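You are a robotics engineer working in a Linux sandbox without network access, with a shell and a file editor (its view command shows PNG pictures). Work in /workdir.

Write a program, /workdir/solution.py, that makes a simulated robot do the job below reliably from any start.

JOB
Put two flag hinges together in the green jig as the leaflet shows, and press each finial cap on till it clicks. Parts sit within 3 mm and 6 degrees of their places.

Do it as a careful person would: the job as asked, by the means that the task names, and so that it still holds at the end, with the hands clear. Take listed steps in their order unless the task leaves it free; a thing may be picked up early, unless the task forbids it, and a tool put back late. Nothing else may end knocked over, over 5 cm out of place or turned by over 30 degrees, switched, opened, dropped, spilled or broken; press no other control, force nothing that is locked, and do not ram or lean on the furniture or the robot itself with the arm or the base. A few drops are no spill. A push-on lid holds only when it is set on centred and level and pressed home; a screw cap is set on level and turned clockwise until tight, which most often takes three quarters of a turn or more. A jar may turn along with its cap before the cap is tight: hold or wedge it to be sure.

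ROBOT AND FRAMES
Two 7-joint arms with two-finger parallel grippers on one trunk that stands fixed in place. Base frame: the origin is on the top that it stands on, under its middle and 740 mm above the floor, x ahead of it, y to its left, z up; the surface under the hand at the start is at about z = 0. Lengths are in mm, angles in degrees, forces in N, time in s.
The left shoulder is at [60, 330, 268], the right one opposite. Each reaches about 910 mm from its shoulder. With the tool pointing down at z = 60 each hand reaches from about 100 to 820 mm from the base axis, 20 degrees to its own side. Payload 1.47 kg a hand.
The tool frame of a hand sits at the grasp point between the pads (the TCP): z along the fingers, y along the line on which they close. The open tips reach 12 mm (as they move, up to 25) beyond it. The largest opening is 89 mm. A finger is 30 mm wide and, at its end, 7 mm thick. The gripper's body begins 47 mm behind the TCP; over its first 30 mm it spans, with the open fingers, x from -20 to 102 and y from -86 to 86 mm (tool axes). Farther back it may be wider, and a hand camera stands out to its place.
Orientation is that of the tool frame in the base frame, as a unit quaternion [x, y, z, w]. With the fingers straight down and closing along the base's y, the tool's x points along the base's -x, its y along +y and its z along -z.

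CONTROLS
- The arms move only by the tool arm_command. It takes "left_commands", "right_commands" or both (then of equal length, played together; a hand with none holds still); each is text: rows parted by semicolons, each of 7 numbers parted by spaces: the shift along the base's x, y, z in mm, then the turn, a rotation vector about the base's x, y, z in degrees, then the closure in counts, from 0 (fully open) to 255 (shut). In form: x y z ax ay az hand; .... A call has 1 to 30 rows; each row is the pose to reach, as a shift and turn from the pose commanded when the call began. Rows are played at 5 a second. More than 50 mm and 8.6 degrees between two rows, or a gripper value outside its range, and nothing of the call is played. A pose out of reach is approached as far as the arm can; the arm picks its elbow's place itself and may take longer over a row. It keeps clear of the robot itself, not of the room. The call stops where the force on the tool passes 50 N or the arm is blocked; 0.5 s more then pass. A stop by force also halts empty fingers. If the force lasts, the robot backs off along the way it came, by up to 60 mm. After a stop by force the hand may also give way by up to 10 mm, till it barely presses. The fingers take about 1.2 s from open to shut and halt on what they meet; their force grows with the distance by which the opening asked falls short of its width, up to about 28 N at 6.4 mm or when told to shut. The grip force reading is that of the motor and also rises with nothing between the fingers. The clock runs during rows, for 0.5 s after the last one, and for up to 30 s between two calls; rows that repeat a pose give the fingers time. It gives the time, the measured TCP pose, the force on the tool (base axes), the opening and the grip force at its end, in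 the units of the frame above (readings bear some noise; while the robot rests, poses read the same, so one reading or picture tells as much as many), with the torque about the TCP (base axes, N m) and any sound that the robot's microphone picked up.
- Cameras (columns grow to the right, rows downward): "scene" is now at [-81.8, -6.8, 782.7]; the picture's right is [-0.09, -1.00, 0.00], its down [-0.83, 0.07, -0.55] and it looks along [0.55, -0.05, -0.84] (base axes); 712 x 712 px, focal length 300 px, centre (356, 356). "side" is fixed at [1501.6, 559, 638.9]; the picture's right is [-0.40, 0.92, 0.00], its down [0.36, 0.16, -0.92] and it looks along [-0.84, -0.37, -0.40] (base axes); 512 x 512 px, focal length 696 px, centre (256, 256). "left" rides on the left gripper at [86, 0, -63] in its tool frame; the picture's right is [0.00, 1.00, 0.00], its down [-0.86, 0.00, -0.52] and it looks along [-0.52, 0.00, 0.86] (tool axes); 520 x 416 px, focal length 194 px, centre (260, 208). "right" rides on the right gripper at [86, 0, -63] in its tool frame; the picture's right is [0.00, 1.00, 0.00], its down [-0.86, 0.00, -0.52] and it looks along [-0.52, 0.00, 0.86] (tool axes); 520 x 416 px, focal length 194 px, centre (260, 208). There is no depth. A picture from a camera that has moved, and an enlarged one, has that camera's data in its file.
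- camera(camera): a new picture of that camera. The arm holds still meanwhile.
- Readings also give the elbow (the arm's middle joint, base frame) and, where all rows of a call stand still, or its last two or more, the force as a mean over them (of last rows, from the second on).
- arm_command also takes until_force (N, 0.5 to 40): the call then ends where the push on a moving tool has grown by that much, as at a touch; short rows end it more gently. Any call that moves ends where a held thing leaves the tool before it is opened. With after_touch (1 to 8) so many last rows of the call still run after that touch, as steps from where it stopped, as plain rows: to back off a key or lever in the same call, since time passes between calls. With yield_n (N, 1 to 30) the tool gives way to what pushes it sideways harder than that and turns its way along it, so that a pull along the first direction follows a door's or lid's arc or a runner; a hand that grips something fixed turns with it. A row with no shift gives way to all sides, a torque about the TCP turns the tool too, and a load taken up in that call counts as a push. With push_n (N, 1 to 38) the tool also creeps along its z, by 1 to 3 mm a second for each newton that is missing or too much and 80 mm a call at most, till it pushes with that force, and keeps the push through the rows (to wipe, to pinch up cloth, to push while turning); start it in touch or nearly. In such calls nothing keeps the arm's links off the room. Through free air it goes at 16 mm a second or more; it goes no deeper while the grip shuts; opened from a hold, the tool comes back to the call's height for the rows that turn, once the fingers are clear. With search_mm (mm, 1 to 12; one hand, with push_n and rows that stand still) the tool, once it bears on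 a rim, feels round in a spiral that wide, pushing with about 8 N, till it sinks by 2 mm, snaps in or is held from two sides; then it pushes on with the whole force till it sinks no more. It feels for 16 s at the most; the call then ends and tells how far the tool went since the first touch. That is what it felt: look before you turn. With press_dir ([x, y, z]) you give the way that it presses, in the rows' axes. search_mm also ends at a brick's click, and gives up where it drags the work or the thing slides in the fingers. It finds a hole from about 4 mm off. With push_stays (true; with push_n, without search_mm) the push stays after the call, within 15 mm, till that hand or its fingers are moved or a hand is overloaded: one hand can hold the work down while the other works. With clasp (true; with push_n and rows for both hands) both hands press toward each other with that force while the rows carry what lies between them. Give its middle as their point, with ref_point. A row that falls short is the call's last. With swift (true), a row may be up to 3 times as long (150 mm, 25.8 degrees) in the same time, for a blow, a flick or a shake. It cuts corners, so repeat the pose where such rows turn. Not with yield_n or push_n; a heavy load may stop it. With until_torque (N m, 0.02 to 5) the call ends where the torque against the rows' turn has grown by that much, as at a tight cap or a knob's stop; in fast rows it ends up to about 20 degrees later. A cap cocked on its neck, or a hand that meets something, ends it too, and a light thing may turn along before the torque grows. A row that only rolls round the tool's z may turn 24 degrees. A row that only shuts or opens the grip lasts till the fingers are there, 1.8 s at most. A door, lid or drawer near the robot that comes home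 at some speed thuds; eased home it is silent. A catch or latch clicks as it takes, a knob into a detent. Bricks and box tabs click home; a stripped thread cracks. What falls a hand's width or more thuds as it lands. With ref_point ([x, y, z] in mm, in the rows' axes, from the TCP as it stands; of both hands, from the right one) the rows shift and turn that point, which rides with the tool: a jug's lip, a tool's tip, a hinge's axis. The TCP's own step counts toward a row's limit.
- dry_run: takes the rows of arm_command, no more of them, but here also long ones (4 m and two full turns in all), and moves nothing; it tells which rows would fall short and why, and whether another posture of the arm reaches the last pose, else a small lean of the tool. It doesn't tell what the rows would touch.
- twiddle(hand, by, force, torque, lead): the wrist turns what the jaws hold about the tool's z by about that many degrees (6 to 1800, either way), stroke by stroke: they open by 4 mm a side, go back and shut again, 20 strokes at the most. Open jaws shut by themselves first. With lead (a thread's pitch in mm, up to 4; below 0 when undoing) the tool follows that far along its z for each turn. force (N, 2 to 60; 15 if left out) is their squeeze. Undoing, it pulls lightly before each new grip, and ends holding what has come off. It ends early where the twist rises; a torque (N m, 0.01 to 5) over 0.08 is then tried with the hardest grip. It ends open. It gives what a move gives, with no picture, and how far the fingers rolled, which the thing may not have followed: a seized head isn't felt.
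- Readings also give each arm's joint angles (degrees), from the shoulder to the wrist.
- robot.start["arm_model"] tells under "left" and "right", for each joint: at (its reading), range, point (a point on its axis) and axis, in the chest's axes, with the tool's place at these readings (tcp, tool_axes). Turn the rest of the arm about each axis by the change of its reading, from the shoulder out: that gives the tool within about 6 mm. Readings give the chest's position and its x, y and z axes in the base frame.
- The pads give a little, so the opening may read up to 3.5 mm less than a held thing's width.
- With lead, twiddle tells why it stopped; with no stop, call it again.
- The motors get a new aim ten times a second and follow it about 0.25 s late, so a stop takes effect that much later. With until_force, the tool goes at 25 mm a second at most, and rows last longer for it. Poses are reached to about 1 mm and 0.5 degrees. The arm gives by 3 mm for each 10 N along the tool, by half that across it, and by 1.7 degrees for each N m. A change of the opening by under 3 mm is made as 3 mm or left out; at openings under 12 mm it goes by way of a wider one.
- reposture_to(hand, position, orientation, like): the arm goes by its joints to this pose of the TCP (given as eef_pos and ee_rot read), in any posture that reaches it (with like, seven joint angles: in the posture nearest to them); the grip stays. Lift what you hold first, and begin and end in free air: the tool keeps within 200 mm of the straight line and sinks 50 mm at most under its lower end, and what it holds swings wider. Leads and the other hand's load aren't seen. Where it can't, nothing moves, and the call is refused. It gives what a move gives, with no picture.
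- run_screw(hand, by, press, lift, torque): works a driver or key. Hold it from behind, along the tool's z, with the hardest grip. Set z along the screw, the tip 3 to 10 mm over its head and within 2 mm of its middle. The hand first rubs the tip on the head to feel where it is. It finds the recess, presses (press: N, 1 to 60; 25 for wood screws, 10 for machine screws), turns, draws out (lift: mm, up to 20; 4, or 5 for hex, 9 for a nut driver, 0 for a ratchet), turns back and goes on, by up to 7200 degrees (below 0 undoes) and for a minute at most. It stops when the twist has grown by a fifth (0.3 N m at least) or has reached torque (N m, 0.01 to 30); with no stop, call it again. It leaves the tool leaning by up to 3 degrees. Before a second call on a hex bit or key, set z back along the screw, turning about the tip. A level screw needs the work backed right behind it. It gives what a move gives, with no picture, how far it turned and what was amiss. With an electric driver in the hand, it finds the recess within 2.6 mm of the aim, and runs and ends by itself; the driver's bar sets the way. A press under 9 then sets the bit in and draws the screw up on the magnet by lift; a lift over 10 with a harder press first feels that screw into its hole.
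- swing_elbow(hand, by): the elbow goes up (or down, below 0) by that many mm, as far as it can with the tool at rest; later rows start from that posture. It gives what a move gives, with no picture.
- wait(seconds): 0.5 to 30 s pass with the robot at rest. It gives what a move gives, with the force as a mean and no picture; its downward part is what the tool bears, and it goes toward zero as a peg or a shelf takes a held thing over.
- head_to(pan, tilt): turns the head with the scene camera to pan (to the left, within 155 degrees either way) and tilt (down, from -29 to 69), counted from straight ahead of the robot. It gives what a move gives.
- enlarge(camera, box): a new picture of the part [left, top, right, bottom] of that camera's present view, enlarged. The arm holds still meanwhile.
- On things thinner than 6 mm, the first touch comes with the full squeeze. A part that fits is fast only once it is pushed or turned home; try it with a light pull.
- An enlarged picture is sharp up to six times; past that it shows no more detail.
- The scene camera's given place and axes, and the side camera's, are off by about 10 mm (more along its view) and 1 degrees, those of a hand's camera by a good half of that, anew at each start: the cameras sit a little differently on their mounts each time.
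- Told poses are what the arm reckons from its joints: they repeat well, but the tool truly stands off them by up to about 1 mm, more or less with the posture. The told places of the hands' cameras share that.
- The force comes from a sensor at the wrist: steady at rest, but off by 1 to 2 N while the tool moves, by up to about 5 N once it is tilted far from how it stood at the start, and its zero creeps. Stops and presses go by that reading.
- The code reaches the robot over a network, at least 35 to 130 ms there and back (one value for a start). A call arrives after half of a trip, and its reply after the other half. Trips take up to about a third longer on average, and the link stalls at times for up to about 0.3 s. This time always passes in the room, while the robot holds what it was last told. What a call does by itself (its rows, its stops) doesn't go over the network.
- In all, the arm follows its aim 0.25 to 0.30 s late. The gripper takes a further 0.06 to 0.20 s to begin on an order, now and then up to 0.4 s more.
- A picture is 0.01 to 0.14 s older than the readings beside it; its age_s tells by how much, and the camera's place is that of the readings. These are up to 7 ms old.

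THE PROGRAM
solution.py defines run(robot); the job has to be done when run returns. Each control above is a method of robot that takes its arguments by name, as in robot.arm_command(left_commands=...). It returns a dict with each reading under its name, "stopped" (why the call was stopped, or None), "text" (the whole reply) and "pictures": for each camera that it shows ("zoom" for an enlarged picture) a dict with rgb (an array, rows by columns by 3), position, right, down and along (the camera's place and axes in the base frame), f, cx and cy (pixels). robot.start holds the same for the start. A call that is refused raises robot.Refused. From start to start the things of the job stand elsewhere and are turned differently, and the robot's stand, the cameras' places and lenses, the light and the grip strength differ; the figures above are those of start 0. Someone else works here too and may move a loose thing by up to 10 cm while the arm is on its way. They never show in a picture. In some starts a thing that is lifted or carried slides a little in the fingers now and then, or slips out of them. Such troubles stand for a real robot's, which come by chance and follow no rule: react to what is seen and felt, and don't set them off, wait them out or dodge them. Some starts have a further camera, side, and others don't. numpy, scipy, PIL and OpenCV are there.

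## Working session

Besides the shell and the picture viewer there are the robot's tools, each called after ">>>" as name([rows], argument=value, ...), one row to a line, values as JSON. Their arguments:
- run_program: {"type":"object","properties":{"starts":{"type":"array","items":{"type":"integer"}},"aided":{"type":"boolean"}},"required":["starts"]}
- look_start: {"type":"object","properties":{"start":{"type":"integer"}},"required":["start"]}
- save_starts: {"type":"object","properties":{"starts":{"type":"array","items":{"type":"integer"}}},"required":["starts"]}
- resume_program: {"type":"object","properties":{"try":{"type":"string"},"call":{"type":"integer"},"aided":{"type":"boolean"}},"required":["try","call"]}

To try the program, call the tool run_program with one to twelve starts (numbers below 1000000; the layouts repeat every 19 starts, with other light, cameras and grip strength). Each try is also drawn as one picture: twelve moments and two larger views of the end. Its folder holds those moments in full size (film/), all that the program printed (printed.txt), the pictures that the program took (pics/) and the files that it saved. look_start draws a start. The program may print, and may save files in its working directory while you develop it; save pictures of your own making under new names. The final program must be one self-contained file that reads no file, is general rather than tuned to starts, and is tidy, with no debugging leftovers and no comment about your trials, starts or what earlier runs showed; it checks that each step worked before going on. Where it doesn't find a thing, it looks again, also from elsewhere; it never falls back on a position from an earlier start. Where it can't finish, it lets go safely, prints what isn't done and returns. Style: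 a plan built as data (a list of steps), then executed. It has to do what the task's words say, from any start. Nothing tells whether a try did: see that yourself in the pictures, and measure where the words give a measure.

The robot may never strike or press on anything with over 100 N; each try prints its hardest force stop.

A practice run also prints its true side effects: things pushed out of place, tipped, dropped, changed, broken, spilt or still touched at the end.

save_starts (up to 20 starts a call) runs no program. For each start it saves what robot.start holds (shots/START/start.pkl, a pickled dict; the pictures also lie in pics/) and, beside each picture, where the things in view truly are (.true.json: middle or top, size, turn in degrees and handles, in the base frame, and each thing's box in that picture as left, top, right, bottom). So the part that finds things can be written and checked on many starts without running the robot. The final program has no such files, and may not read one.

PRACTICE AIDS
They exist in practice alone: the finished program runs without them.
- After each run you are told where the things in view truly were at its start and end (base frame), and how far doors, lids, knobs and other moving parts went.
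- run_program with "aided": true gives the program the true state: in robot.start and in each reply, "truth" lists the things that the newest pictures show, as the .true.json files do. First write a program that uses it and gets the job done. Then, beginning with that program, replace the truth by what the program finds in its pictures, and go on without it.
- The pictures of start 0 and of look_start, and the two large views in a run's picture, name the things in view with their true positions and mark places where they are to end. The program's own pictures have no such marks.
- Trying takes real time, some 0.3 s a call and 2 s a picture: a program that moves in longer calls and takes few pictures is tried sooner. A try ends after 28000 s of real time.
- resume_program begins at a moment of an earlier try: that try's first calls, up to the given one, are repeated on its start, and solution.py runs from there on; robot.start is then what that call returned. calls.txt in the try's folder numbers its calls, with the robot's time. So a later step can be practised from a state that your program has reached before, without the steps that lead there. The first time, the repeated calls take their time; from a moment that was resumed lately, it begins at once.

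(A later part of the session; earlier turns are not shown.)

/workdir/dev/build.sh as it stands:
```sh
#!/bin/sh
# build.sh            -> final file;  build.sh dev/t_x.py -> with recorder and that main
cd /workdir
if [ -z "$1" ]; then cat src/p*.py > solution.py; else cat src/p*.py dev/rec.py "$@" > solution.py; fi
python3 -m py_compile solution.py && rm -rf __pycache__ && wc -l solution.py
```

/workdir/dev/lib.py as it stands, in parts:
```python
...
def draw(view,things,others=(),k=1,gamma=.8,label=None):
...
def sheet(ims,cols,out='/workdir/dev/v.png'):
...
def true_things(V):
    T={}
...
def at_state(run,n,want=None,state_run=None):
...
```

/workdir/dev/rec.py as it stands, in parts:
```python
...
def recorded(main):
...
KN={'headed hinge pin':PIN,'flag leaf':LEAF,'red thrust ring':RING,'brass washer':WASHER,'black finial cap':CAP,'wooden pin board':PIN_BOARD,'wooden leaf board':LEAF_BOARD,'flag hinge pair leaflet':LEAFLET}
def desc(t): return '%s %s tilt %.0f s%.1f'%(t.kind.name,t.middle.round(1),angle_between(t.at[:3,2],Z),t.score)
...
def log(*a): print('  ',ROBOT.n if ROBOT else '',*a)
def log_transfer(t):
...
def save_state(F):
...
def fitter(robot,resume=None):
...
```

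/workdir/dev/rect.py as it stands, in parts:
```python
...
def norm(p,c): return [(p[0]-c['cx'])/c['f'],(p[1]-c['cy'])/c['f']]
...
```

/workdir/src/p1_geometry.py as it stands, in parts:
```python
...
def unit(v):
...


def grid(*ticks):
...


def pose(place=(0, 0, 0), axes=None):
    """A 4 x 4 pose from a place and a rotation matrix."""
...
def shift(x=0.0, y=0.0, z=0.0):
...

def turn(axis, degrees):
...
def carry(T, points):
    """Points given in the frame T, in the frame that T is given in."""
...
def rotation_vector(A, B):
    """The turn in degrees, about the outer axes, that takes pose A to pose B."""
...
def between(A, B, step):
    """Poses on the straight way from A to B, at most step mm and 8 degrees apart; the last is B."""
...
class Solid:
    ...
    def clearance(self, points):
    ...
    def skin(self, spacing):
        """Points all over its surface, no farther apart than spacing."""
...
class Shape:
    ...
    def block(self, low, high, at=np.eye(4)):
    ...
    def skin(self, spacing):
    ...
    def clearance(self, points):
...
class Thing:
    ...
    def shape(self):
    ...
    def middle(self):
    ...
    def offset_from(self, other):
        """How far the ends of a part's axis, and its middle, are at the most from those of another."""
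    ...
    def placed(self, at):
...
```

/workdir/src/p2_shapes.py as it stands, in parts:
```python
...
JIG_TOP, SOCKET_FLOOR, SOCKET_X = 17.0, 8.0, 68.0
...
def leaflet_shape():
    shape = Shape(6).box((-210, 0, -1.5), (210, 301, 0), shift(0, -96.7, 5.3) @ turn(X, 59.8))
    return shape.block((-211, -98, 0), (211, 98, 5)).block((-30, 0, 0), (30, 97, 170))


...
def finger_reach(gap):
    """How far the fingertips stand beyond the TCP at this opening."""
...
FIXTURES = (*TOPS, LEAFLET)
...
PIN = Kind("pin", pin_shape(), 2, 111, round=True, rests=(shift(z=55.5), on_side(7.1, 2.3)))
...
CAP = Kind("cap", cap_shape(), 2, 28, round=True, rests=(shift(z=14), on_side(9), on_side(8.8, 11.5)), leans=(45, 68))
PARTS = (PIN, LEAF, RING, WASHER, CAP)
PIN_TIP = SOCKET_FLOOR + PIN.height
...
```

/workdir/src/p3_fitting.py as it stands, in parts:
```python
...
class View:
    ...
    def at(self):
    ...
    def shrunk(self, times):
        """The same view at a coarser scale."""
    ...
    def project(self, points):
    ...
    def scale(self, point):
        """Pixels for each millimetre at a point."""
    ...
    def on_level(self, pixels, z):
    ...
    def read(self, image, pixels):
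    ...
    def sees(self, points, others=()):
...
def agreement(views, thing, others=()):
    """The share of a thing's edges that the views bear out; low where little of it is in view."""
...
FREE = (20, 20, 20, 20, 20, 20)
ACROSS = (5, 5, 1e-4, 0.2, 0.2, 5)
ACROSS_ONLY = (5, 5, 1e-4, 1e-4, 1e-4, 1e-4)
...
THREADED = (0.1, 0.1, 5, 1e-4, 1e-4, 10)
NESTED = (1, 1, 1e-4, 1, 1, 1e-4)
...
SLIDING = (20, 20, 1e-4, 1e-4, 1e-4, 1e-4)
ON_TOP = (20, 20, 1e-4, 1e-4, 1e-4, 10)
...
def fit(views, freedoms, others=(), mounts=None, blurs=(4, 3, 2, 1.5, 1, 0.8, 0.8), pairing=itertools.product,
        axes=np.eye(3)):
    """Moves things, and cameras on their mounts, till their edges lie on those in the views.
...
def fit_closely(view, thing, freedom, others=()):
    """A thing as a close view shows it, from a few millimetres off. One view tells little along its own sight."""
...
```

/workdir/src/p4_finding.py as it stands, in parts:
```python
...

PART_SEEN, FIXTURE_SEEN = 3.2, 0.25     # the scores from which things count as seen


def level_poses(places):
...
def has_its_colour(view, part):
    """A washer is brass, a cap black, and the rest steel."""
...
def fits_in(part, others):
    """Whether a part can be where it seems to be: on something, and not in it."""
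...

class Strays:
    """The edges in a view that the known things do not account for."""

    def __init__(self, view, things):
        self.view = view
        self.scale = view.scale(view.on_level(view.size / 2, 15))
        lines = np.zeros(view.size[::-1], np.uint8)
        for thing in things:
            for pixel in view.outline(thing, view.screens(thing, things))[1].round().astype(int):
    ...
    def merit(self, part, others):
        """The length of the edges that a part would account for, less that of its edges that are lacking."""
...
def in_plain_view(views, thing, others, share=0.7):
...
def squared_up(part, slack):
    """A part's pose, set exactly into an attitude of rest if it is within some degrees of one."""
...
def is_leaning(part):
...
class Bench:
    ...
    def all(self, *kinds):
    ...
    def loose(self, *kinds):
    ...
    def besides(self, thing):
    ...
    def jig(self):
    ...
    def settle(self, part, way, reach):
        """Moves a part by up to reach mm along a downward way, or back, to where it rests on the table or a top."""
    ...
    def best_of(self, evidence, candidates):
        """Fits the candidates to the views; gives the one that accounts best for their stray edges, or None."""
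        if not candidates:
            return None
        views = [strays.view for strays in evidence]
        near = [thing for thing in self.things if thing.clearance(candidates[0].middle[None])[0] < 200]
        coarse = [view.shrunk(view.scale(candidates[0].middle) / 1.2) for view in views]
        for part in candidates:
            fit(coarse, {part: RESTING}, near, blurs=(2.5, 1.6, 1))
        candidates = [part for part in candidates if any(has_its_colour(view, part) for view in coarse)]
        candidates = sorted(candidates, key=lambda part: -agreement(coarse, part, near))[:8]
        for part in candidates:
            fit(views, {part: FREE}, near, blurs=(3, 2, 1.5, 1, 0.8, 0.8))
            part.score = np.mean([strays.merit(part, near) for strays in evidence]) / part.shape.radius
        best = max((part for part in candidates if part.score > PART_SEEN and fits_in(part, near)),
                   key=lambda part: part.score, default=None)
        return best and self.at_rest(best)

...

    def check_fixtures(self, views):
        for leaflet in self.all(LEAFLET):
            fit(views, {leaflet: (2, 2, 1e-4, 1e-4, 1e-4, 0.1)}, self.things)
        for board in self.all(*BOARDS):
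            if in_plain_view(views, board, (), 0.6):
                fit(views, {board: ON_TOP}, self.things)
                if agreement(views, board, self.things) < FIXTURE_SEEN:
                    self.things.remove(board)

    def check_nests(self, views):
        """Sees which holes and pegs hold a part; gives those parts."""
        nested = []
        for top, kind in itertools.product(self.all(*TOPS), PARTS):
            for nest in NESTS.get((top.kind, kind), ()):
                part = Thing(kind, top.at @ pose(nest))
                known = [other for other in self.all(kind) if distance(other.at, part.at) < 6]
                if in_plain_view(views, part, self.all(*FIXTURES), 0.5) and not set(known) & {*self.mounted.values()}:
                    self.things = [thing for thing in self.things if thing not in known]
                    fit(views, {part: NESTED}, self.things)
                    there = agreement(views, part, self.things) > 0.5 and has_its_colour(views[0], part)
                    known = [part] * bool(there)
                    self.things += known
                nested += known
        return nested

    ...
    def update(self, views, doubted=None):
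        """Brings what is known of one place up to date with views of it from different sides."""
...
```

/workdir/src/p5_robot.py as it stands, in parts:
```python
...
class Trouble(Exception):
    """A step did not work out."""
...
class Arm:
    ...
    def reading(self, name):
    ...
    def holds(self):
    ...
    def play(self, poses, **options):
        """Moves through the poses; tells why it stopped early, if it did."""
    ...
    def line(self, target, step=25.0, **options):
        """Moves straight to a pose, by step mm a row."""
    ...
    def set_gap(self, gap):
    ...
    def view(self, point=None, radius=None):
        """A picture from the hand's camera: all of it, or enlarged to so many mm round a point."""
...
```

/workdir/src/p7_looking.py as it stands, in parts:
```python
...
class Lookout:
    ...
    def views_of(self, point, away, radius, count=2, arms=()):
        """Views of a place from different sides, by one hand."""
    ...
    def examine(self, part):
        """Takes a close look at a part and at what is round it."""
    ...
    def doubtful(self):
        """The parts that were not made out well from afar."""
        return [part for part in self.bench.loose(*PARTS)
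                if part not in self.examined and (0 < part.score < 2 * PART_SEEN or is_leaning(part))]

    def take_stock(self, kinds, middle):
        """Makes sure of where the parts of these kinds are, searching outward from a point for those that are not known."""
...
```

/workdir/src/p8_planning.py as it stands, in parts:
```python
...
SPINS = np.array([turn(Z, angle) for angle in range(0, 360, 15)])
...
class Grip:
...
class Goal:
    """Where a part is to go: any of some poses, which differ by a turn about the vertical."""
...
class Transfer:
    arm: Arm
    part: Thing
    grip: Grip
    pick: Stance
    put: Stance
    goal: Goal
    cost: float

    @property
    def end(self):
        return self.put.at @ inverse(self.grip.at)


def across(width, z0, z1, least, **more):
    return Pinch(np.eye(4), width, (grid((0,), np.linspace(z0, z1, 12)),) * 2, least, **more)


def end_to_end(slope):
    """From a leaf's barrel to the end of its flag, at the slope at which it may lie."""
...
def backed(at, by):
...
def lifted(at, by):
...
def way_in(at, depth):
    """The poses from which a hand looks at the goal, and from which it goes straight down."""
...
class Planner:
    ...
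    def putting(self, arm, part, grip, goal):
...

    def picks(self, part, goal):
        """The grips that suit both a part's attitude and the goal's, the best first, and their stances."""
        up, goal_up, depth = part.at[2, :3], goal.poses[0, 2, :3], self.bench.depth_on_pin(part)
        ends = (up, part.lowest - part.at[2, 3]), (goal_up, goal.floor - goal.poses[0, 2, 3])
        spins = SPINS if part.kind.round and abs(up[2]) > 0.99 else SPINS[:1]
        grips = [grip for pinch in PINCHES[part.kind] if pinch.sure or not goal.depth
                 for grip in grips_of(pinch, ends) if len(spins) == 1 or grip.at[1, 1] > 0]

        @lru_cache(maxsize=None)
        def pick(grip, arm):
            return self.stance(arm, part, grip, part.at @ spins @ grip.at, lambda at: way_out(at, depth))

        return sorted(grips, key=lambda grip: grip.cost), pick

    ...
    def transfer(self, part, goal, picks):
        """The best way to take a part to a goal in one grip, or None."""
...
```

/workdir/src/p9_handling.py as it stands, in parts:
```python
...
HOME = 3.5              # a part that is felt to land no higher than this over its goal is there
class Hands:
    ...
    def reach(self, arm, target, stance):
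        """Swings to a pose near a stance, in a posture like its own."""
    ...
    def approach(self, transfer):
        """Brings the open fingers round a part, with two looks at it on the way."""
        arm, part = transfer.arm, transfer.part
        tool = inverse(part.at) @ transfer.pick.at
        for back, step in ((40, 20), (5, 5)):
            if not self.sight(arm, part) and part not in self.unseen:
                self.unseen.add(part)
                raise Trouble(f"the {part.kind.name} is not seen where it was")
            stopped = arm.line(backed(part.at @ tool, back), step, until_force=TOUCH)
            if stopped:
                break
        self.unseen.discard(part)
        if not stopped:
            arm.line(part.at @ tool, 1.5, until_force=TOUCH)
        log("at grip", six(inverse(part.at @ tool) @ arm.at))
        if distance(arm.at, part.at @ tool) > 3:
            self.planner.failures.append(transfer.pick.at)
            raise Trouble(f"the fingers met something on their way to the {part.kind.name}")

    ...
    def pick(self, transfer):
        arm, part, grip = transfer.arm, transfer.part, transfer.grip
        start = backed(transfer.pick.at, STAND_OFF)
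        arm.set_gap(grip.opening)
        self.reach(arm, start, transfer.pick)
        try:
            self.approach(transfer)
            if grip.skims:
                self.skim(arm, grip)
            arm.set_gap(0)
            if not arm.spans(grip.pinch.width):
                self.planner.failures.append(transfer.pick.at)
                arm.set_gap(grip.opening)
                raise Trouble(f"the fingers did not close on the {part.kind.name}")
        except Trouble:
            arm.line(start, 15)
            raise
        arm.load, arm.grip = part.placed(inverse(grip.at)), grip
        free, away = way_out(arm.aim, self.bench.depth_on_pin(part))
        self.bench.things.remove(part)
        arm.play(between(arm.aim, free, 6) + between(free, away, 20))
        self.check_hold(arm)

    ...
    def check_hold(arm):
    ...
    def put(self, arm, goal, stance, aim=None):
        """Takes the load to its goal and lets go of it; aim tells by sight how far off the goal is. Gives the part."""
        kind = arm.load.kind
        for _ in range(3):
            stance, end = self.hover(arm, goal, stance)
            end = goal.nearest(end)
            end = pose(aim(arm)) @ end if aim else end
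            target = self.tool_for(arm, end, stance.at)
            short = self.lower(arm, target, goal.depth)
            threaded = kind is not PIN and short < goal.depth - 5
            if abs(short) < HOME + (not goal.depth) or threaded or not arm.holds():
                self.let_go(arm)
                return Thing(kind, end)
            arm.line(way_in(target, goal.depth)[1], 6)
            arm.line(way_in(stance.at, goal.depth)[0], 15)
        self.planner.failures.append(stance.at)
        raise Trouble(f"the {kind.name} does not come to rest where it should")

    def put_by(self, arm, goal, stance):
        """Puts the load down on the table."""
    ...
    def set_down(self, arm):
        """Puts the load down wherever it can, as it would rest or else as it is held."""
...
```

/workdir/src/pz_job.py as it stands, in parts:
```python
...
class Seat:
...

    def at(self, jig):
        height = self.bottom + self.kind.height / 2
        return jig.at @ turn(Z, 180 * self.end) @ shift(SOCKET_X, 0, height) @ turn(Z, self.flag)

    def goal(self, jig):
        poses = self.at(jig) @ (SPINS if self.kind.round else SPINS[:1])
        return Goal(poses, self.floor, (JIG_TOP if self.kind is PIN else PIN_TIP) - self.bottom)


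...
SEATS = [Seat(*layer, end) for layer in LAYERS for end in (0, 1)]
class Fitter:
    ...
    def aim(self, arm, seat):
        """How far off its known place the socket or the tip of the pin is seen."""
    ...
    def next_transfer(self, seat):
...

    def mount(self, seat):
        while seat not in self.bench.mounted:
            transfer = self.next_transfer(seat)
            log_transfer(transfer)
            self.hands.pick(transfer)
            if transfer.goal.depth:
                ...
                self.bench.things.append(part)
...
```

```bash
cd /workdir && cat > dev/e_surv.py <<'E'
exec(open('/workdir/dev/lib.py').read())
cv2.setNumThreads(1)
def pairs_of(run):
    d=f'/workdir/runs/{run}'; n=min(int(f.split('_')[-1][:-4]) for f in glob.glob(d+'/state_*.pkl'))
    F,V=at_state(run,n,range(n+1)); TT=[t for t in true_things(V) if KN.get(t['name']) in PARTS]
    T=[v for v in V.values() if not v.whole and v.n>20]; T=T[6:]; P=[]
    while T:
        a=T.pop(0); c=a.on_level(a.size/2,10)
        m=[v for v in T if np.linalg.norm(v.on_level(v.size/2,10)-c)<60 and np.linalg.norm(v.eye-a.eye)>60]
        if m: T.remove(m[0]); P.append([a,m[0]])
    return F,P,TT
if __name__=='__main__':
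  for run in sys.argv[1:]:
    t0=time.process_time(); F,P,TT=pairs_of(run); b=F.bench; b.things=b.all(*FIXTURES)
    for p in P: b.update(p)
    out=[]; left=list(b.all(*PARTS))
    for t in TT:
        c=[x for x in left if x.kind is KN[t['name']] and np.linalg.norm(x.middle-t['centre'])<20]
        if not c: out.append(f"MISS {t['name']} {t['centre']}"); continue
        x=c[0]; left.remove(x)
        if np.linalg.norm(x.middle-t['centre'])>2.7 or 0<x.score<5.5: out.append(f"{desc(x)} off {(x.middle-t['centre']).round(1)} t{t['tilt']}")
    print(run,len(P),'cpu %.0f'%(time.process_time()-t0),'; '.join(out+['FALSE '+desc(x) for x in left]),flush=True)
E
export OMP_NUM_THREADS=1 OPENBLAS_NUM_THREADS=1; ls runs | grep ^012 | xargs -P2 -n1 python3 dev/e_surv.py
```

```text
012_start0 6 cpu 109 MISS brass washer [185.0, 143.0, 28.0]
012_start1 12 cpu 145 leaf [124.5 -69.3  20. ] tilt 0 s5.4 off [-0.5  0.7  0. ] t0
012_start2 9 cpu 78 
012_start3 13 cpu 129 cap [217.  179.4  10.5] tilt 59 s6.2 off [-2.  -0.6 -5.5] t46
012_start4 9 cpu 87 cap [ 266.4 -351.2   25.8] tilt 90 s4.7 off [ 1.4  1.8 -0.2] t91
012_start5 15 cpu 113 
012_start6 18 cpu 187 
012_start7 12 cpu 123 leaf [ 285.3 -156.    20. ] tilt 0 s4.8 off [0.3 1.  0. ] t0; cap [ 404.7 -448.3   14. ] tilt 0 s4.9 off [7.7 0.7 5. ] t91; FALSE leaf [458.  -72.5   5.6] tilt 77 s4.1
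012_start9 3 cpu 27 leaf [531.5 562.1  37.5] tilt 12 s5.5 off [-4.5  4.1  5.5] t0; cap [140.7 235.1   8.8] tilt 90 s4.3 off [-0.3  0.1 -0.2] t91
012_start8 7 cpu 81 
```

```bash
cd /workdir && cat >> dev/lib.py <<'E'
def crop(v,im,p,r,k=1,size=250):
    c=(v.project(np.array(p,float))+.5)*k-.5; z=size/(2*r*v.scale(np.array(p,float))*k)
    return cv2.warpAffine(im,np.array([[z,0,size/2-z*c[0]],[0,z,size/2-z*c[1]]]),(size,size),flags=cv2.INTER_CUBIC)
E
cat > /tmp/b.py <<'E'
__name__='x'
exec(open('/workdir/dev/e_surv.py').read())
ims=[]
for run,p,r in (('012_start9',(536,558,32),50),('012_start7',(397,-449,9),30),('012_start3',(219,180,16),30),('012_start7',(285,-157,20),50),('012_start7',(458,-72,5),60),('012_start0',(185,143,28),30)):
    F,P,TT=pairs_of(run); P=[q for q in P if all(v.sees(np.array([p],float))[0] for v in q)]; print(len(P))
    for v in P[-1]: ims.append(crop(v,draw(v,[]),p,r))
sheet(ims,4)
E
python3 /tmp/b.py
```

```text
1
3
5
5
2
3
```

View /workdir/dev/v.png

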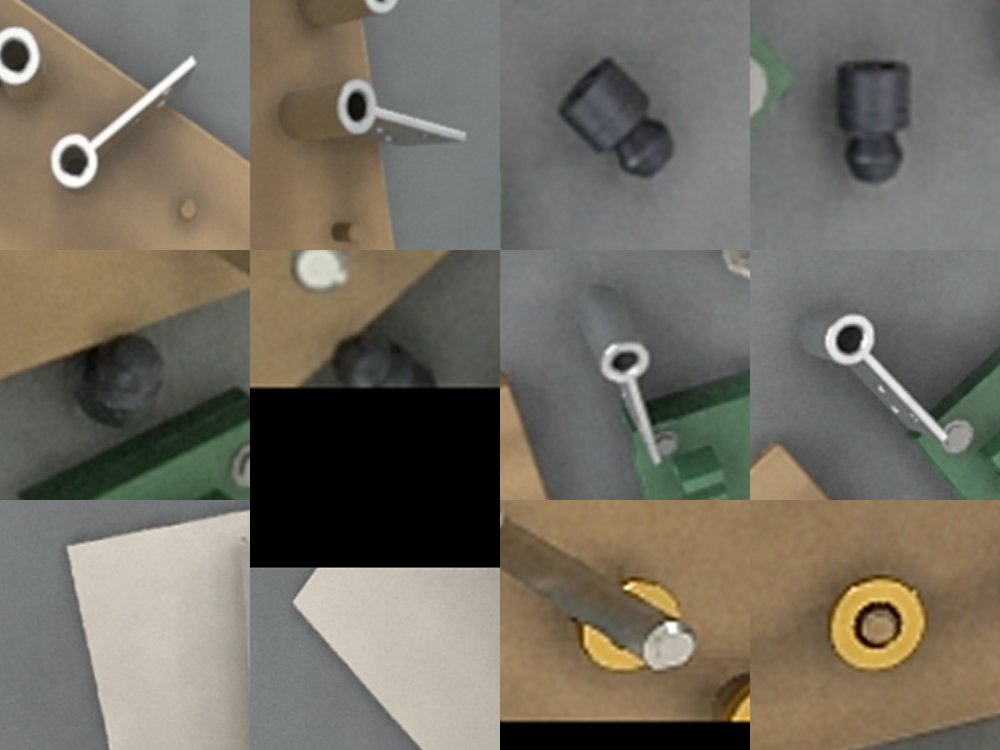

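```bash
cd /workdir && python3 - <<'E'
p='src/p4_finding.py'; s=open(p).read()
a=s.index('        for part in candidates:\n            fit(views, {part: FREE}'); b=s.index('    def check_fixtures')
s=s[:a]+'''
        def weigh(part, freedom):
            fit(views, {part: freedom}, near, blurs=(3, 2, 1.5, 1, 0.8, 0.8))
            part.score = np.mean([strays.merit(part, near) for strays in evidence]) / part.shape.radius
            return part.score

        found = []
        for part in sorted(candidates, key=lambda part: -weigh(part, FREE))[:3]:
            flat = part.placed(squared_up(part, 25))
            self.settle(flat, unit(part.middle - np.mean([view.eye for view in views], 0)), 10)
            weigh(flat, ON_TOP)
            part.at, part.score = squared_up(part, 0), LEANING * part.score
            self.settle(part, -Z, 4)
            found += [part] if is_leaning(flat) else [flat, part] if is_leaning(part) else [flat]
        return max((part for part in found if part.score > PART_SEEN and fits_in(part, near)),
                   key=lambda part: part.score, default=None)

'''+s[b:]
s=s.replace('''count as seen
''','''count as seen
LEANING = 0.8                           # the share of its score that is left to a part that does not lie flat
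''')
s=s.replace('''                if in_plain_view(views, part, self.all(*FIXTURES), 0.5) and not set(known) & {*self.mounted.values()}:
                    self.things = [thing for thing in self.things if thing not in known]
                    fit(views, {part: NESTED}, self.things)
                    there = agreement(views, part, self.things) > 0.5 and has_its_colour(views[0], part)
                    known = [part] * bool(there)
                    self.things += known
''','''                others = [thing for thing in self.things if thing not in known]
                if in_plain_view(views, part, others, 0.6) and not set(known) & {*self.mounted.values()}:
                    fit(views, {part: NESTED if kind is PIN else SLIDING}, others)
                    there = agreement(views, part, others) > 0.5 and any(has_its_colour(view, part) for view in views)
                    known = [part] * bool(there)
                    self.things = others + known
''')
open(p,'w').write(s)
p='src/p7_looking.py'; s=open(p).read()
s=s.replace("(0 < part.score < 2 * PART_SEEN or is_leaning(part))","(0 < part.score < 2 * PART_SEEN or part.kind is CAP or part.at[2, 2] < 0.999)")
open(p,'w').write(s)
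p='src/p2_shapes.py'; s=open(p).read()
s=s.replace("shape.block((-211, -98, 0), (211, 98, 5))","shape.block((-214, -101, 0), (214, 103, 5))")
open(p,'w').write(s)
E
export OMP_NUM_THREADS=1 OPENBLAS_NUM_THREADS=1; ls runs | grep ^012 | grep -v "t[268]" | xargs -P2 -n1 python3 dev/e_surv.py
```

```text
012_start0 6 cpu 129 
012_start1 12 cpu 171 leaf [124.9 -69.3  20. ] tilt 0 s5.1 off [-0.1  0.7 -0. ] t0
012_start3 13 cpu 140 cap [217.7 181.2  16.4] tilt 40 s4.2 off [-1.3  1.2  0.4] t46
012_start4 9 cpu 103 leaf [256.  -78.9  17.8] tilt 90 s11.6 off [ 1.  -0.9  5.8] t90; cap [ 266.3 -351.5   25.8] tilt 90 s4.3 off [ 1.3  1.5 -0.2] t91
012_start5 15 cpu 125 
012_start7 12 cpu 144 leaf [ 284.7 -156.8   20. ] tilt 0 s4.9 off [-0.3  0.2 -0. ] t0; cap [ 404.2 -442.1    8.8] tilt 90 s4.0 off [ 7.2  6.9 -0.2] t91
012_start9 3 cpu 31 cap [140.9 235.3   8.8] tilt 90 s4.1 off [-0.1  0.3 -0.2] t91
```

```bash
cd /workdir && python3 - <<'E'
p='src/p4_finding.py'; s=open(p).read()
s=s.replace('''            found += [part] if is_leaning(flat) else [flat, part] if is_leaning(part) else [flat]
''','''            may_be_flat = not is_leaning(flat) and is_borne(flat, near)
            found += [flat] * may_be_flat + [part] * bool(not may_be_flat or part.offset_from(flat) > 3)
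''')
s=s.replace('''class Strays:''','''def is_borne(part, others):
    """Whether a part's weight comes down among the points on which it lies."""
    points = carry(part.at, part.shape.skin(4))
    feet = points[(clearance(points, others, 3) < 2) & (points[:, 2] < part.lowest + 2), :2].astype(np.float32)
    weight = (0.4 * part.at[:3, 3] + 0.6 * part.middle)[:2]
    return len(feet) > 0 and cv2.pointPolygonTest(cv2.convexHull(feet), tuple(weight), True) > -3


class Strays:''')
open(p,'w').write(s)
E
export OMP_NUM_THREADS=1 OPENBLAS_NUM_THREADS=1; python3 dev/e_surv.py 012_start4 &
cat > dev/t_job.py <<'E'
def main(robot):
    F=fitter(robot,('017_start0',202)); b=F.bench
    b.things=[t for t in b.things if t in b.mounted.values() or t.kind in FIXTURES or t.middle[0]<600]
    F.lookout.take_stock(PARTS,np.array([656,60,0])); save_state(F)
    for seat in SEATS[:11]:
        if seat in b.mounted: continue
        print('==',seat.name,seat.end,F.rig.readings['time_s'])
        F.mount(seat); save_state(F)
run=recorded(main)
E
dev/build.sh dev/t_job.py; wait; head -3 runs/017_start0/calls.txt; tail -2 runs/017_start0/calls.txt
```

```text
2290 solution.py
012_start4 9 cpu 94 cap [ 266.3 -351.5   25.8] tilt 90 s4.3 off [ 1.3  1.5 -0.2] t91
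1 1.5 s reposture_to
2 3.1 s reposture_to
3 5.0 s arm_command
209 525.1 s enlarge
210 526.0 s arm_command
```

>>> resume_program(try="017_start0", call=202, aided=true)

```text
start 0: the program ran to its end; ended at 657 s after 82 calls; force stops 0; side effects: none; picture: runs/018_start0/film.png
truly, at the start (base frame, mm): headed hinge pin middle [283.0, 168.0, 60.0], turned -165.0 degrees; flag leaf middle [656.0, 60.0, 27.0], turned -14.0 degrees; flag leaf middle [769.0, -13.0, 32.0], turned -130.0 degrees; red thrust ring middle [512.0, -117.0, 11.0], turned 130.0 degrees; brass washer middle [185.0, 143.0, 28.0], turned -165.0 degrees; headed hinge pin middle [235.0, 156.0, 60.0], turned -165.0 degrees; flag leaf middle [682.0, -26.0, 32.0], turned 124.0 degrees; flag leaf middle [524.0, -72.0, 20.0], turned 121.0 degrees; red thrust ring middle [387.0, -71.0, 4.0], turned 33.0 degrees; brass washer middle [138.0, 130.0, 28.0], turned -165.0 degrees; black finial cap middle [257.0, -93.0, 9.0], turned -39.0 degrees; black finial cap middle [377.0, 122.0, 9.0], turned 154.0 degrees; flag hinge pair leaflet middle [587.0, -265.0, 133.0], turned -169.0 degrees; wooden pin board middle [222.0, 116.0, 17.0], turned -165.0 degrees
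truly, at the end (base frame, mm): headed hinge pin middle [433.0, 25.0, 64.0], turned -171.0 degrees; flag leaf middle [545.0, 25.0, 86.0], turned 180.0 degrees; flag leaf middle [456.0, 25.0, 86.0], turned 0.0 degrees; red thrust ring middle [569.0, 25.0, 62.0], turned -162.0 degrees; brass washer middle [433.0, 25.0, 108.0], turned 120.0 degrees; headed hinge pin middle [568.0, 25.0, 64.0], turned 180.0 degrees; flag leaf middle [592.0, 25.0, 38.0], turned 0.0 degrees; flag leaf middle [409.0, 25.0, 38.0], turned 180.0 degrees; red thrust ring middle [433.0, 25.0, 62.0], turned 91.0 degrees; brass washer middle [569.0, 24.0, 108.0], turned 150.0 degrees; black finial cap middle [257.0, -93.0, 9.0], turned -39.0 degrees; black finial cap middle [458.0, 170.0, 9.0], turned 82.0 degrees; wooden pin board middle [222.0, 116.0, 17.0], turned -165.0 degrees; flag hinge pair leaflet middle [587.0, -265.0, 133.0], turned -169.0 degrees
```

```bash
cd /workdir && cat > dev/o.sh <<'E'
#!/bin/sh
# o.sh RUN [grep -v pattern]
cat /workdir/runs/$1*/out.txt | grep -vE "${2:-at grip}" | sed 's/  */ /g; s/\[ /[/g; s/-\?0\. /0 /g' | cut -c1-180
E
chmod +x dev/o.sh; dev/o.sh 018
```

```text
 214 examined leaf [655.6 59.5 26.8] tilt 13 s5.1 True
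 218 examined cap [256.9 -94.5 8.8] tilt 90 s9.9 True
 222 examined cap [377.1 120.4 8.8] tilt 90 s9.2 True
== upper leaf 1 553.3
 222 transfer right leaf [655.6 59.5 26.8] tilt 13 s5.1 w 3 14 hold [30.3 0 29.4] tilts -6 7 cost 3.9 to [569. 25. 86.] cpu 40
 227 sight [-0.9 0 -0.5] [-0.2 -0.3 -0.1] 0.72
 229 sight [1.2 0.6 0.9] [0.2 -0.3 -0.1] 0.82
 235 load [-0.2 -0.1 -0.1] [0.2 0.1 -0.3] 0.89 | loose [-0.3 -0.1 0.1] [0.1 0.2 -0.3] 0.89 gap 2.8
 236 aim [-0.9 -0.9 0.2] 0.78
 238 lowered 0.6 of 53 [0.2 1.3 1.2]
 241 check [-0.2 0.2 0.1] [0.2 0.1 0.1] 0.87
== washer 0 585.3
 241 transfer right washer [184.6 142.8 28. ] tilt 1 s0.0 w 22 33 hold [-2. 0 20.8] tilts 8 7 cost 4.2 to [433. 25. 108.] cpu 41
 244 sight [-0.1 -1.3 0 ] [0 0 0.] 0.79
 246 sight [-0.2 0.2 0 ] [0 0 0.] 0.86
 252 load [0.4 -0.1 0.4] [1.3 0.6 -1.2] 0.81 | loose [-0.3 -0.1 1. ] [0.6 0.5 0.1] 0.80 gap 21.2
 253 aim [-0.7 0.5 0.4] 0.56
 255 lowered -0.7 of 13 [-0.6 0.2 0.6]
 258 check [-0.1 -0.2 0 ] [-0.1 0 -0.3] 0.80
== washer 1 612.7
 258 transfer right washer [138.1 130.7 28. ] tilt 1 s0.0 w 22 33 hold [-7. 0 23.3] tilts 1 0 cost 4.4 to [569. 25. 108.] cpu 43
 261 sight [-0.5 -1.1 0 ] [0 0 0.] 0.78
 263 sight [0 0.1 0 ] [0 0 0.] 0.90
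 266 skim False -3.5217352011268446 [-0.1 0.1 0.3]
 271 load [0.3 -0.1 0.3] [1. 0.1 -0.9] 0.86 | loose [-1.4 -0.2 1.8] [0.7 -1.2 0 ] 0.89 gap 21.2
 272 aim [-0.7 -0.7 0.3] 0.67
 274 lowered -0.2 of 13 [-0.5 0.2 0.9]
 277 check [0.2 0.2 -0.1] [0 -0.1 0 ] 0.84
== cap 0 642.3
 277 transfer right cap [377.1 120.4 8.8] tilt 90 s9.2 w 18 29 hold [-9.9 0 17.9] tilts 45 -45 cost 16.9 to [433. 25. 124.] cpu 47
 281 sight [-0.5 0.4 0 ] [0 0 0.3] 0.56
 283 sight [-2.4 0.7 0 ] [0 0 -2.8] 0.07
Traceback (most recent call last):
 File "solution.py", line 2244, in run
 try: main(Recorder(robot))
 ~~~~^^^^^^^^^^^^^^^^^
 File "solution.py", line 2289, in main
 F.mount(seat); save_state(F)
 ~~~~~~~^^^^^^
 File "solution.py", line 2203, in mount
 self.hands.pick(transfer)
 ~~~~~~~~~~~~~~~^^^^^^^^^^
 File "solution.py", line 2010, in pick
 self.approach(transfer)
 ~~~~~~~~~~~~~^^^^^^^^^^
 File "solution.py", line 1983, in approach
 raise Trouble(f"the {part.kind.name} is not seen where it was")
<run_path>.Trouble: the cap is not seen where it was

wall 224 cpu 48
```

```bash
cd /workdir
python3 - <<'E'
p='src/p9_handling.py'; s=open(p).read()
s=s.replace('''        arm.play(between(arm.aim, free, 6) + between(free, away, 20))
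        self.check_hold(arm)''','''        if arm.play(between(arm.aim, free, 6) + between(free, away, 20)):
            arm.line(away, 15)
        self.check_hold(arm)''')
s=s.replace('''            self.planner.failures.append(transfer.pick.at)
            raise Trouble(f"the fingers met''','''            raise Trouble(f"the fingers met''')
s=s.replace('''                self.planner.failures.append(transfer.pick.at)
                arm.set_gap(grip.opening)''','''                arm.set_gap(grip.opening)''')
s=s.replace('''        self.planner.failures.append(stance.at)
''','')
s+='''
    def press(self, cap):
        """Presses on a cap with the shut fingertips; tells whether it clicked, and how far it was left over its place."""
        arm, stance = self.planner.pressing(cap)
        arm.set_gap(0)
        self.reach(arm, way_in(stance.at, 0)[0], stance)
        seen = fit_closely(arm.view(cap.middle, 30), cap, ACROSS_ONLY, self.bench.besides(cap))
        log("cap seen", seen.middle - cap.middle, "%.2f" % seen.score)
        target = pose((seen.middle - cap.middle) * [1, 1, 0]) @ stance.at
        arm.line(lifted(target, 14), 15)
        arm.line(lifted(target, -10), 1.2, until_force=3)
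        log("touch", arm.at[:3, 3] - target[:3, 3], arm.reading("contact_force"))
        arm.line(lifted(target, -28), 1.2, until_force=38)
        log("pressed", arm.at[:3, 3] - target[:3, 3], arm.reading("contact_force"))
        arm.line(lifted(target, 14), 8)
        arm.line(lifted(target, -10), 1.2, until_force=3)
        log("touch", arm.at[:3, 3] - target[:3, 3], arm.reading("contact_force"))
        arm.line(way_in(stance.at, 0)[0], 15)
        seen = fit_closely(arm.view(cap.middle, 30), cap, ACROSS_ONLY, self.bench.besides(cap))
        log("cap seen", seen.middle - cap.middle, "%.2f" % seen.score)
'''
open(p,'w').write(s)
p='src/p8_planning.py'; s=open(p).read()
s=s.replace('''    def picks(self''','''    def pressing(self, cap):
        """The arm and the stance that put the shut fingertips on a cap's ball, as upright as can be."""
        for tilt in (0, 8, -8, 16, -16, 24):
            grip = Grip(backed(shift(z=CAP.height / 2) @ turn(Y, 180 + tilt), finger_reach(0)), across(0, 0, 0, 0), 0)
            stances = [(arm, self.putting(arm, cap, grip, Goal(cap.at @ SPINS, 0))) for arm in self.rig.arms]
            if any(stance for _, stance in stances):
                return min(stances, key=lambda entry: entry[1].cost if entry[1] else np.inf)
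        raise Trouble("no hand can get on top of the cap")

    def picks(self''')
open(p,'w').write(s)
p='src/pz_job.py'; s=open(p).read()
a=s.index('    def mount')
s=s[:a]+'''    def find_on_pin(self, seat):
        """Looks from two sides for a part at a seat or higher up its pin; notes it if it is there."""
        due = Thing(seat.kind, seat.at(self.bench.jig))
        views = self.lookout.views_of(due.at[:3, 3], 280, 100)
        coarse = [view.shrunk(2) for view in views]
        rises, angles = np.arange(0, seat.depth + 1, 4), np.arange(0, 360, 360 if seat.kind.round else 7.5)
        guesses = [due.placed(lifted(due.at, rise) @ turn(Z, angle)) for rise, angle in grid(rises, angles)]
        guesses = guesses[:1] + sorted(guesses[1:], key=lambda guess: -agreement(coarse, guess, self.bench.things))[:8]
        for guess in guesses:
            fit(views, {guess: THREADED}, self.bench.things, blurs=(6, 4, 3, 2, 1.5, 1))
            guess.score = agreement(coarse, guess, self.bench.things)
        part = max(guesses, key=lambda guess: guess.score)
        log("on pin", desc(part), part.score, part.offset_from(due))
        if part.score > 0.55:
            self.bench.things.append(part)
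            if part.offset_from(due) < seat.slack:
                self.bench.mounted[seat] = part

    def check_seat(self, arm, seat, part):
        """Sees that a part that was let go is in its seat."""
        seen = fit_closely(arm.view(part.middle, part.shape.radius + 12), part, ACROSS, self.bench.things)
        log("check", seen.middle - part.middle, rotation_vector(part.at, seen.at), "%.2f" % seen.score)
        if seen.score > 0.5 and seen.offset_from(part) < 2 and part.lowest < seat.bottom + seat.slack:
            self.bench.things.append(part)
            self.bench.mounted[seat] = part
        else:
            self.find_on_pin(seat)
        if seat not in self.bench.mounted:
            raise Trouble(f"the {seat.name} is not seen in its place")

    def carry_out(self, transfer, seat=None):
        """Makes a transfer. If it goes wrong, empties the hand and finds out where the part now is."""
        arm, part = transfer.arm, transfer.part
        log_transfer(transfer)
        try:
            self.hands.pick(transfer)
            if transfer.goal.depth:
                self.check_seat(arm, seat, self.hands.put(arm, transfer.goal, transfer.put, lambda: self.aim(arm, seat)))
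            else:
                self.lookout.examined.add(self.hands.put_by(arm, transfer.goal, transfer.put))
        except Trouble as trouble:
            log("TROUBLE", trouble)
            place = arm.at[:3, 3]
            if part in self.bench.things:
                place = part.middle
                self.planner.failures += [transfer.pick.at] * (part not in self.hands.unseen)
                self.lookout.examine(part)
            elif arm.holds():
                self.planner.failures.append(transfer.put.at)
                self.lookout.examine(self.hands.set_down(arm))
            elif arm.load:
                arm.load = None
                if transfer.goal.depth and np.linalg.norm((place - transfer.end[:3, 3])[:2]) < 70:
                    self.find_on_pin(seat)
            self.lookout.take_stock([part.kind], place)
            raise

    def mount(self, seat):
        for _ in range(6):
            if not self.bench.loose(seat.kind):
                self.lookout.take_stock([seat.kind], self.bench.jig.middle)
            self.carry_out(self.next_transfer(seat), seat)
            if seat in self.bench.mounted:
                return
        raise Trouble(f"the {seat.name} gets no nearer to its place")
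'''
s=s.replace('''    def at(self, jig):''','''    @property
    def depth(self):
        return (JIG_TOP if self.kind is PIN else PIN_TIP) - self.bottom

    @property
    def slack(self):
        """How far off a part may be and yet be there; a cap stands high till it is pressed."""
        return 10 if self.kind is CAP else HOME

    def at(self, jig):''')
s=s.replace("Goal(poses, self.floor, (JIG_TOP if self.kind is PIN else PIN_TIP) - self.bottom)","Goal(poses, self.floor, self.depth)")
open(p,'w').write(s)
p='src/p9_handling.py'; s=open(p).read()
s=s.replace("pose(aim(arm))","pose(aim())")
s=s.replace("return Thing(kind, end)","return Thing(kind, lifted(end, short * (short > HOME or kind is CAP) * bool(goal.depth)))")
open(p,'w').write(s)
E
cat > dev/t_job.py <<'E'
def main(robot):
    F=fitter(robot,('018_start0',277)); b=F.bench; F.lookout.examined=set(b.things)
    for seat in SEATS[:11]:
        for i in range(2):
            if seat in b.mounted: continue
            print('==',seat.name,seat.end,F.rig.readings['time_s'])
            with suppress(Trouble): F.mount(seat)
            save_state(F)
    print([t for t in robot.truth if 'cap' in t['name']])
    F.hands.press(b.mounted[seat])
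    print([t for t in robot.truth if 'cap' in t['name']])
run=recorded(main)
E
dev/build.sh dev/t_job.py
```

```text
2381 solution.py
```

>>> resume_program(try="018_start0", call=277, aided=true)

```text
start 0: the program ran to its end; ended at 720 s after 42 calls; force stops 0; side effects: none; picture: runs/019_start0/film.png
truly, at the start (base frame, mm): headed hinge pin middle [283.0, 168.0, 60.0], turned -165.0 degrees; flag leaf middle [656.0, 60.0, 27.0], turned -14.0 degrees; flag leaf middle [769.0, -13.0, 32.0], turned -130.0 degrees; red thrust ring middle [512.0, -117.0, 11.0], turned 130.0 degrees; brass washer middle [185.0, 143.0, 28.0], turned -165.0 degrees; headed hinge pin middle [235.0, 156.0, 60.0], turned -165.0 degrees; flag leaf middle [682.0, -26.0, 32.0], turned 124.0 degrees; flag leaf middle [524.0, -72.0, 20.0], turned 121.0 degrees; red thrust ring middle [387.0, -71.0, 4.0], turned 33.0 degrees; brass washer middle [138.0, 130.0, 28.0], turned -165.0 degrees; black finial cap middle [257.0, -93.0, 9.0], turned -39.0 degrees; black finial cap middle [377.0, 122.0, 9.0], turned 154.0 degrees; flag hinge pair leaflet middle [587.0, -265.0, 133.0], turned -169.0 degrees; wooden pin board middle [222.0, 116.0, 17.0], turned -165.0 degrees
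truly, at the end (base frame, mm): headed hinge pin middle [432.0, 25.0, 64.0], turned -171.0 degrees; flag leaf middle [545.0, 25.0, 86.0], turned 180.0 degrees; flag leaf middle [456.0, 25.0, 86.0], turned 0.0 degrees; red thrust ring middle [569.0, 25.0, 62.0], turned -162.0 degrees; brass washer middle [432.0, 25.0, 108.0], turned 120.0 degrees; headed hinge pin middle [568.0, 25.0, 64.0], turned 180.0 degrees; flag leaf middle [592.0, 25.0, 38.0], turned 0.0 degrees; flag leaf middle [409.0, 25.0, 38.0], turned 180.0 degrees; red thrust ring middle [432.0, 25.0, 62.0], turned 92.0 degrees; brass washer middle [569.0, 24.0, 108.0], turned 150.0 degrees; black finial cap middle [432.0, 25.0, 126.0], turned -72.0 degrees; black finial cap middle [458.0, 170.0, 9.0], turned 82.0 degrees; wooden pin board middle [222.0, 116.0, 17.0], turned -165.0 degrees; flag hinge pair leaflet middle [587.0, -265.0, 133.0], turned -169.0 degrees; wooden leaf board middle [780.0, 25.0, 13.0], turned 180.0 degrees
```

```bash
cd /workdir && dev/o.sh 019; tail -9 runs/019_start0/cmds.txt | cut -c1-520 | grep -E "STOP|lick"
```

```text
== cap 0 642.3
 277 transfer right cap [377.1 120.4 8.8] tilt 90 s9.2 w 18 29 hold [-9.9 0 17.9] tilts 45 -45 cost 16.9 to [433. 25. 124.] cpu 4
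 281 sight [-0.3 0.4 0 ] [0 0 -0.2] 0.59
 283 sight [-2.2 1.6 0 ] [0 0 1.7] 0.08
 284 TROUBLE the cap is not seen where it was
 288 examined cap [376.8 120.8 8.8] tilt 90 s9.2 False
 292 examined cap [457.2 169.2 8.6] tilt 101 s9.8 True
== cap 0 669.9
 292 transfer right cap [256.9 -94.5 8.8] tilt 90 s9.9 w 18 29 hold [-9.9 0 17.9] tilts 45 -45 cost 18.3 to [433. 25. 124.] cpu 14
 295 sight [0.5 0.6 0 ] [0 0 -1.2] 0.69
 297 sight [0.3 0.1 0 ] [0 0 0.7] 0.77
 303 load [0.2 0.2 0.2] [0.7 0.2 -0.6] 0.62 | loose [0.5 0 0 ] [0.2 1. -0.2] 0.62 gap 18.0
 304 aim [-0.4 -0.1 0.1] 0.56
 306 lowered 1.8 of 9 [-0.3 0.2 -0.2]
 309 check [0.1 0.1 0.1] [0.1 0.2 0 ] 0.51
[{'name': 'black finial cap', 'centre': [433.0, 25.0, 126.0], 'size': [18.0, 18.0, 28.0], 'yaw': -73.0, 'tilt': 0, 'foot_top_z': [112.0, 140.0]}, {'name': 'black finial cap', 'cent
 312 cap seen [-0.6 -0.3 0.4] 0.78
 314 touch [0.5 0.4 -0.2] [-0.2 0 1.1]
 315 pressed [4. 6.2 -1.9] [-4.4 -2.2 37. ]
 317 touch [-0.9 -1.8 -0.5] [-0.1 0.2 2.2]
 319 cap seen [-0.6 -0.5 0.5] 0.73
[{'name': 'black finial cap', 'centre': [432.0, 25.0, 126.0], 'size': [18.0, 18.0, 28.0], 'yaw': -72.0, 'tilt': 0, 'foot_top_z': [112.0, 140.0]}, {'name': 'black finial cap', 'cent
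wall 105 cpu 14
314 711.0 arm_ r 20  0.00 0.00 -24.00 0.00 0.00 0.00 255 {'until_force': 3} -> [432.5, 24.9, 163.9] F [-0.2, 0.0, 1.1] gap 0.0 22.6  STOP stopped in row 15 (right hand): the force on the tool changed by as much as was asked; the commanded pose now lies on the row's line, as far along as the tool got
317 718.9 arm_ r 9  1.10 3.52 -9.16 0.40 -0.60 -0.16 255 {'until_force': 3} -> [431.1, 22.7, 163.6] F [-0.1, 0.2, 2.2] gap 0.0 21.9  STOP stopped in row 4 (right hand): the force on the tool changed by as much as was asked; the commanded pose now lies on the row's line, as far along as the tool got
```

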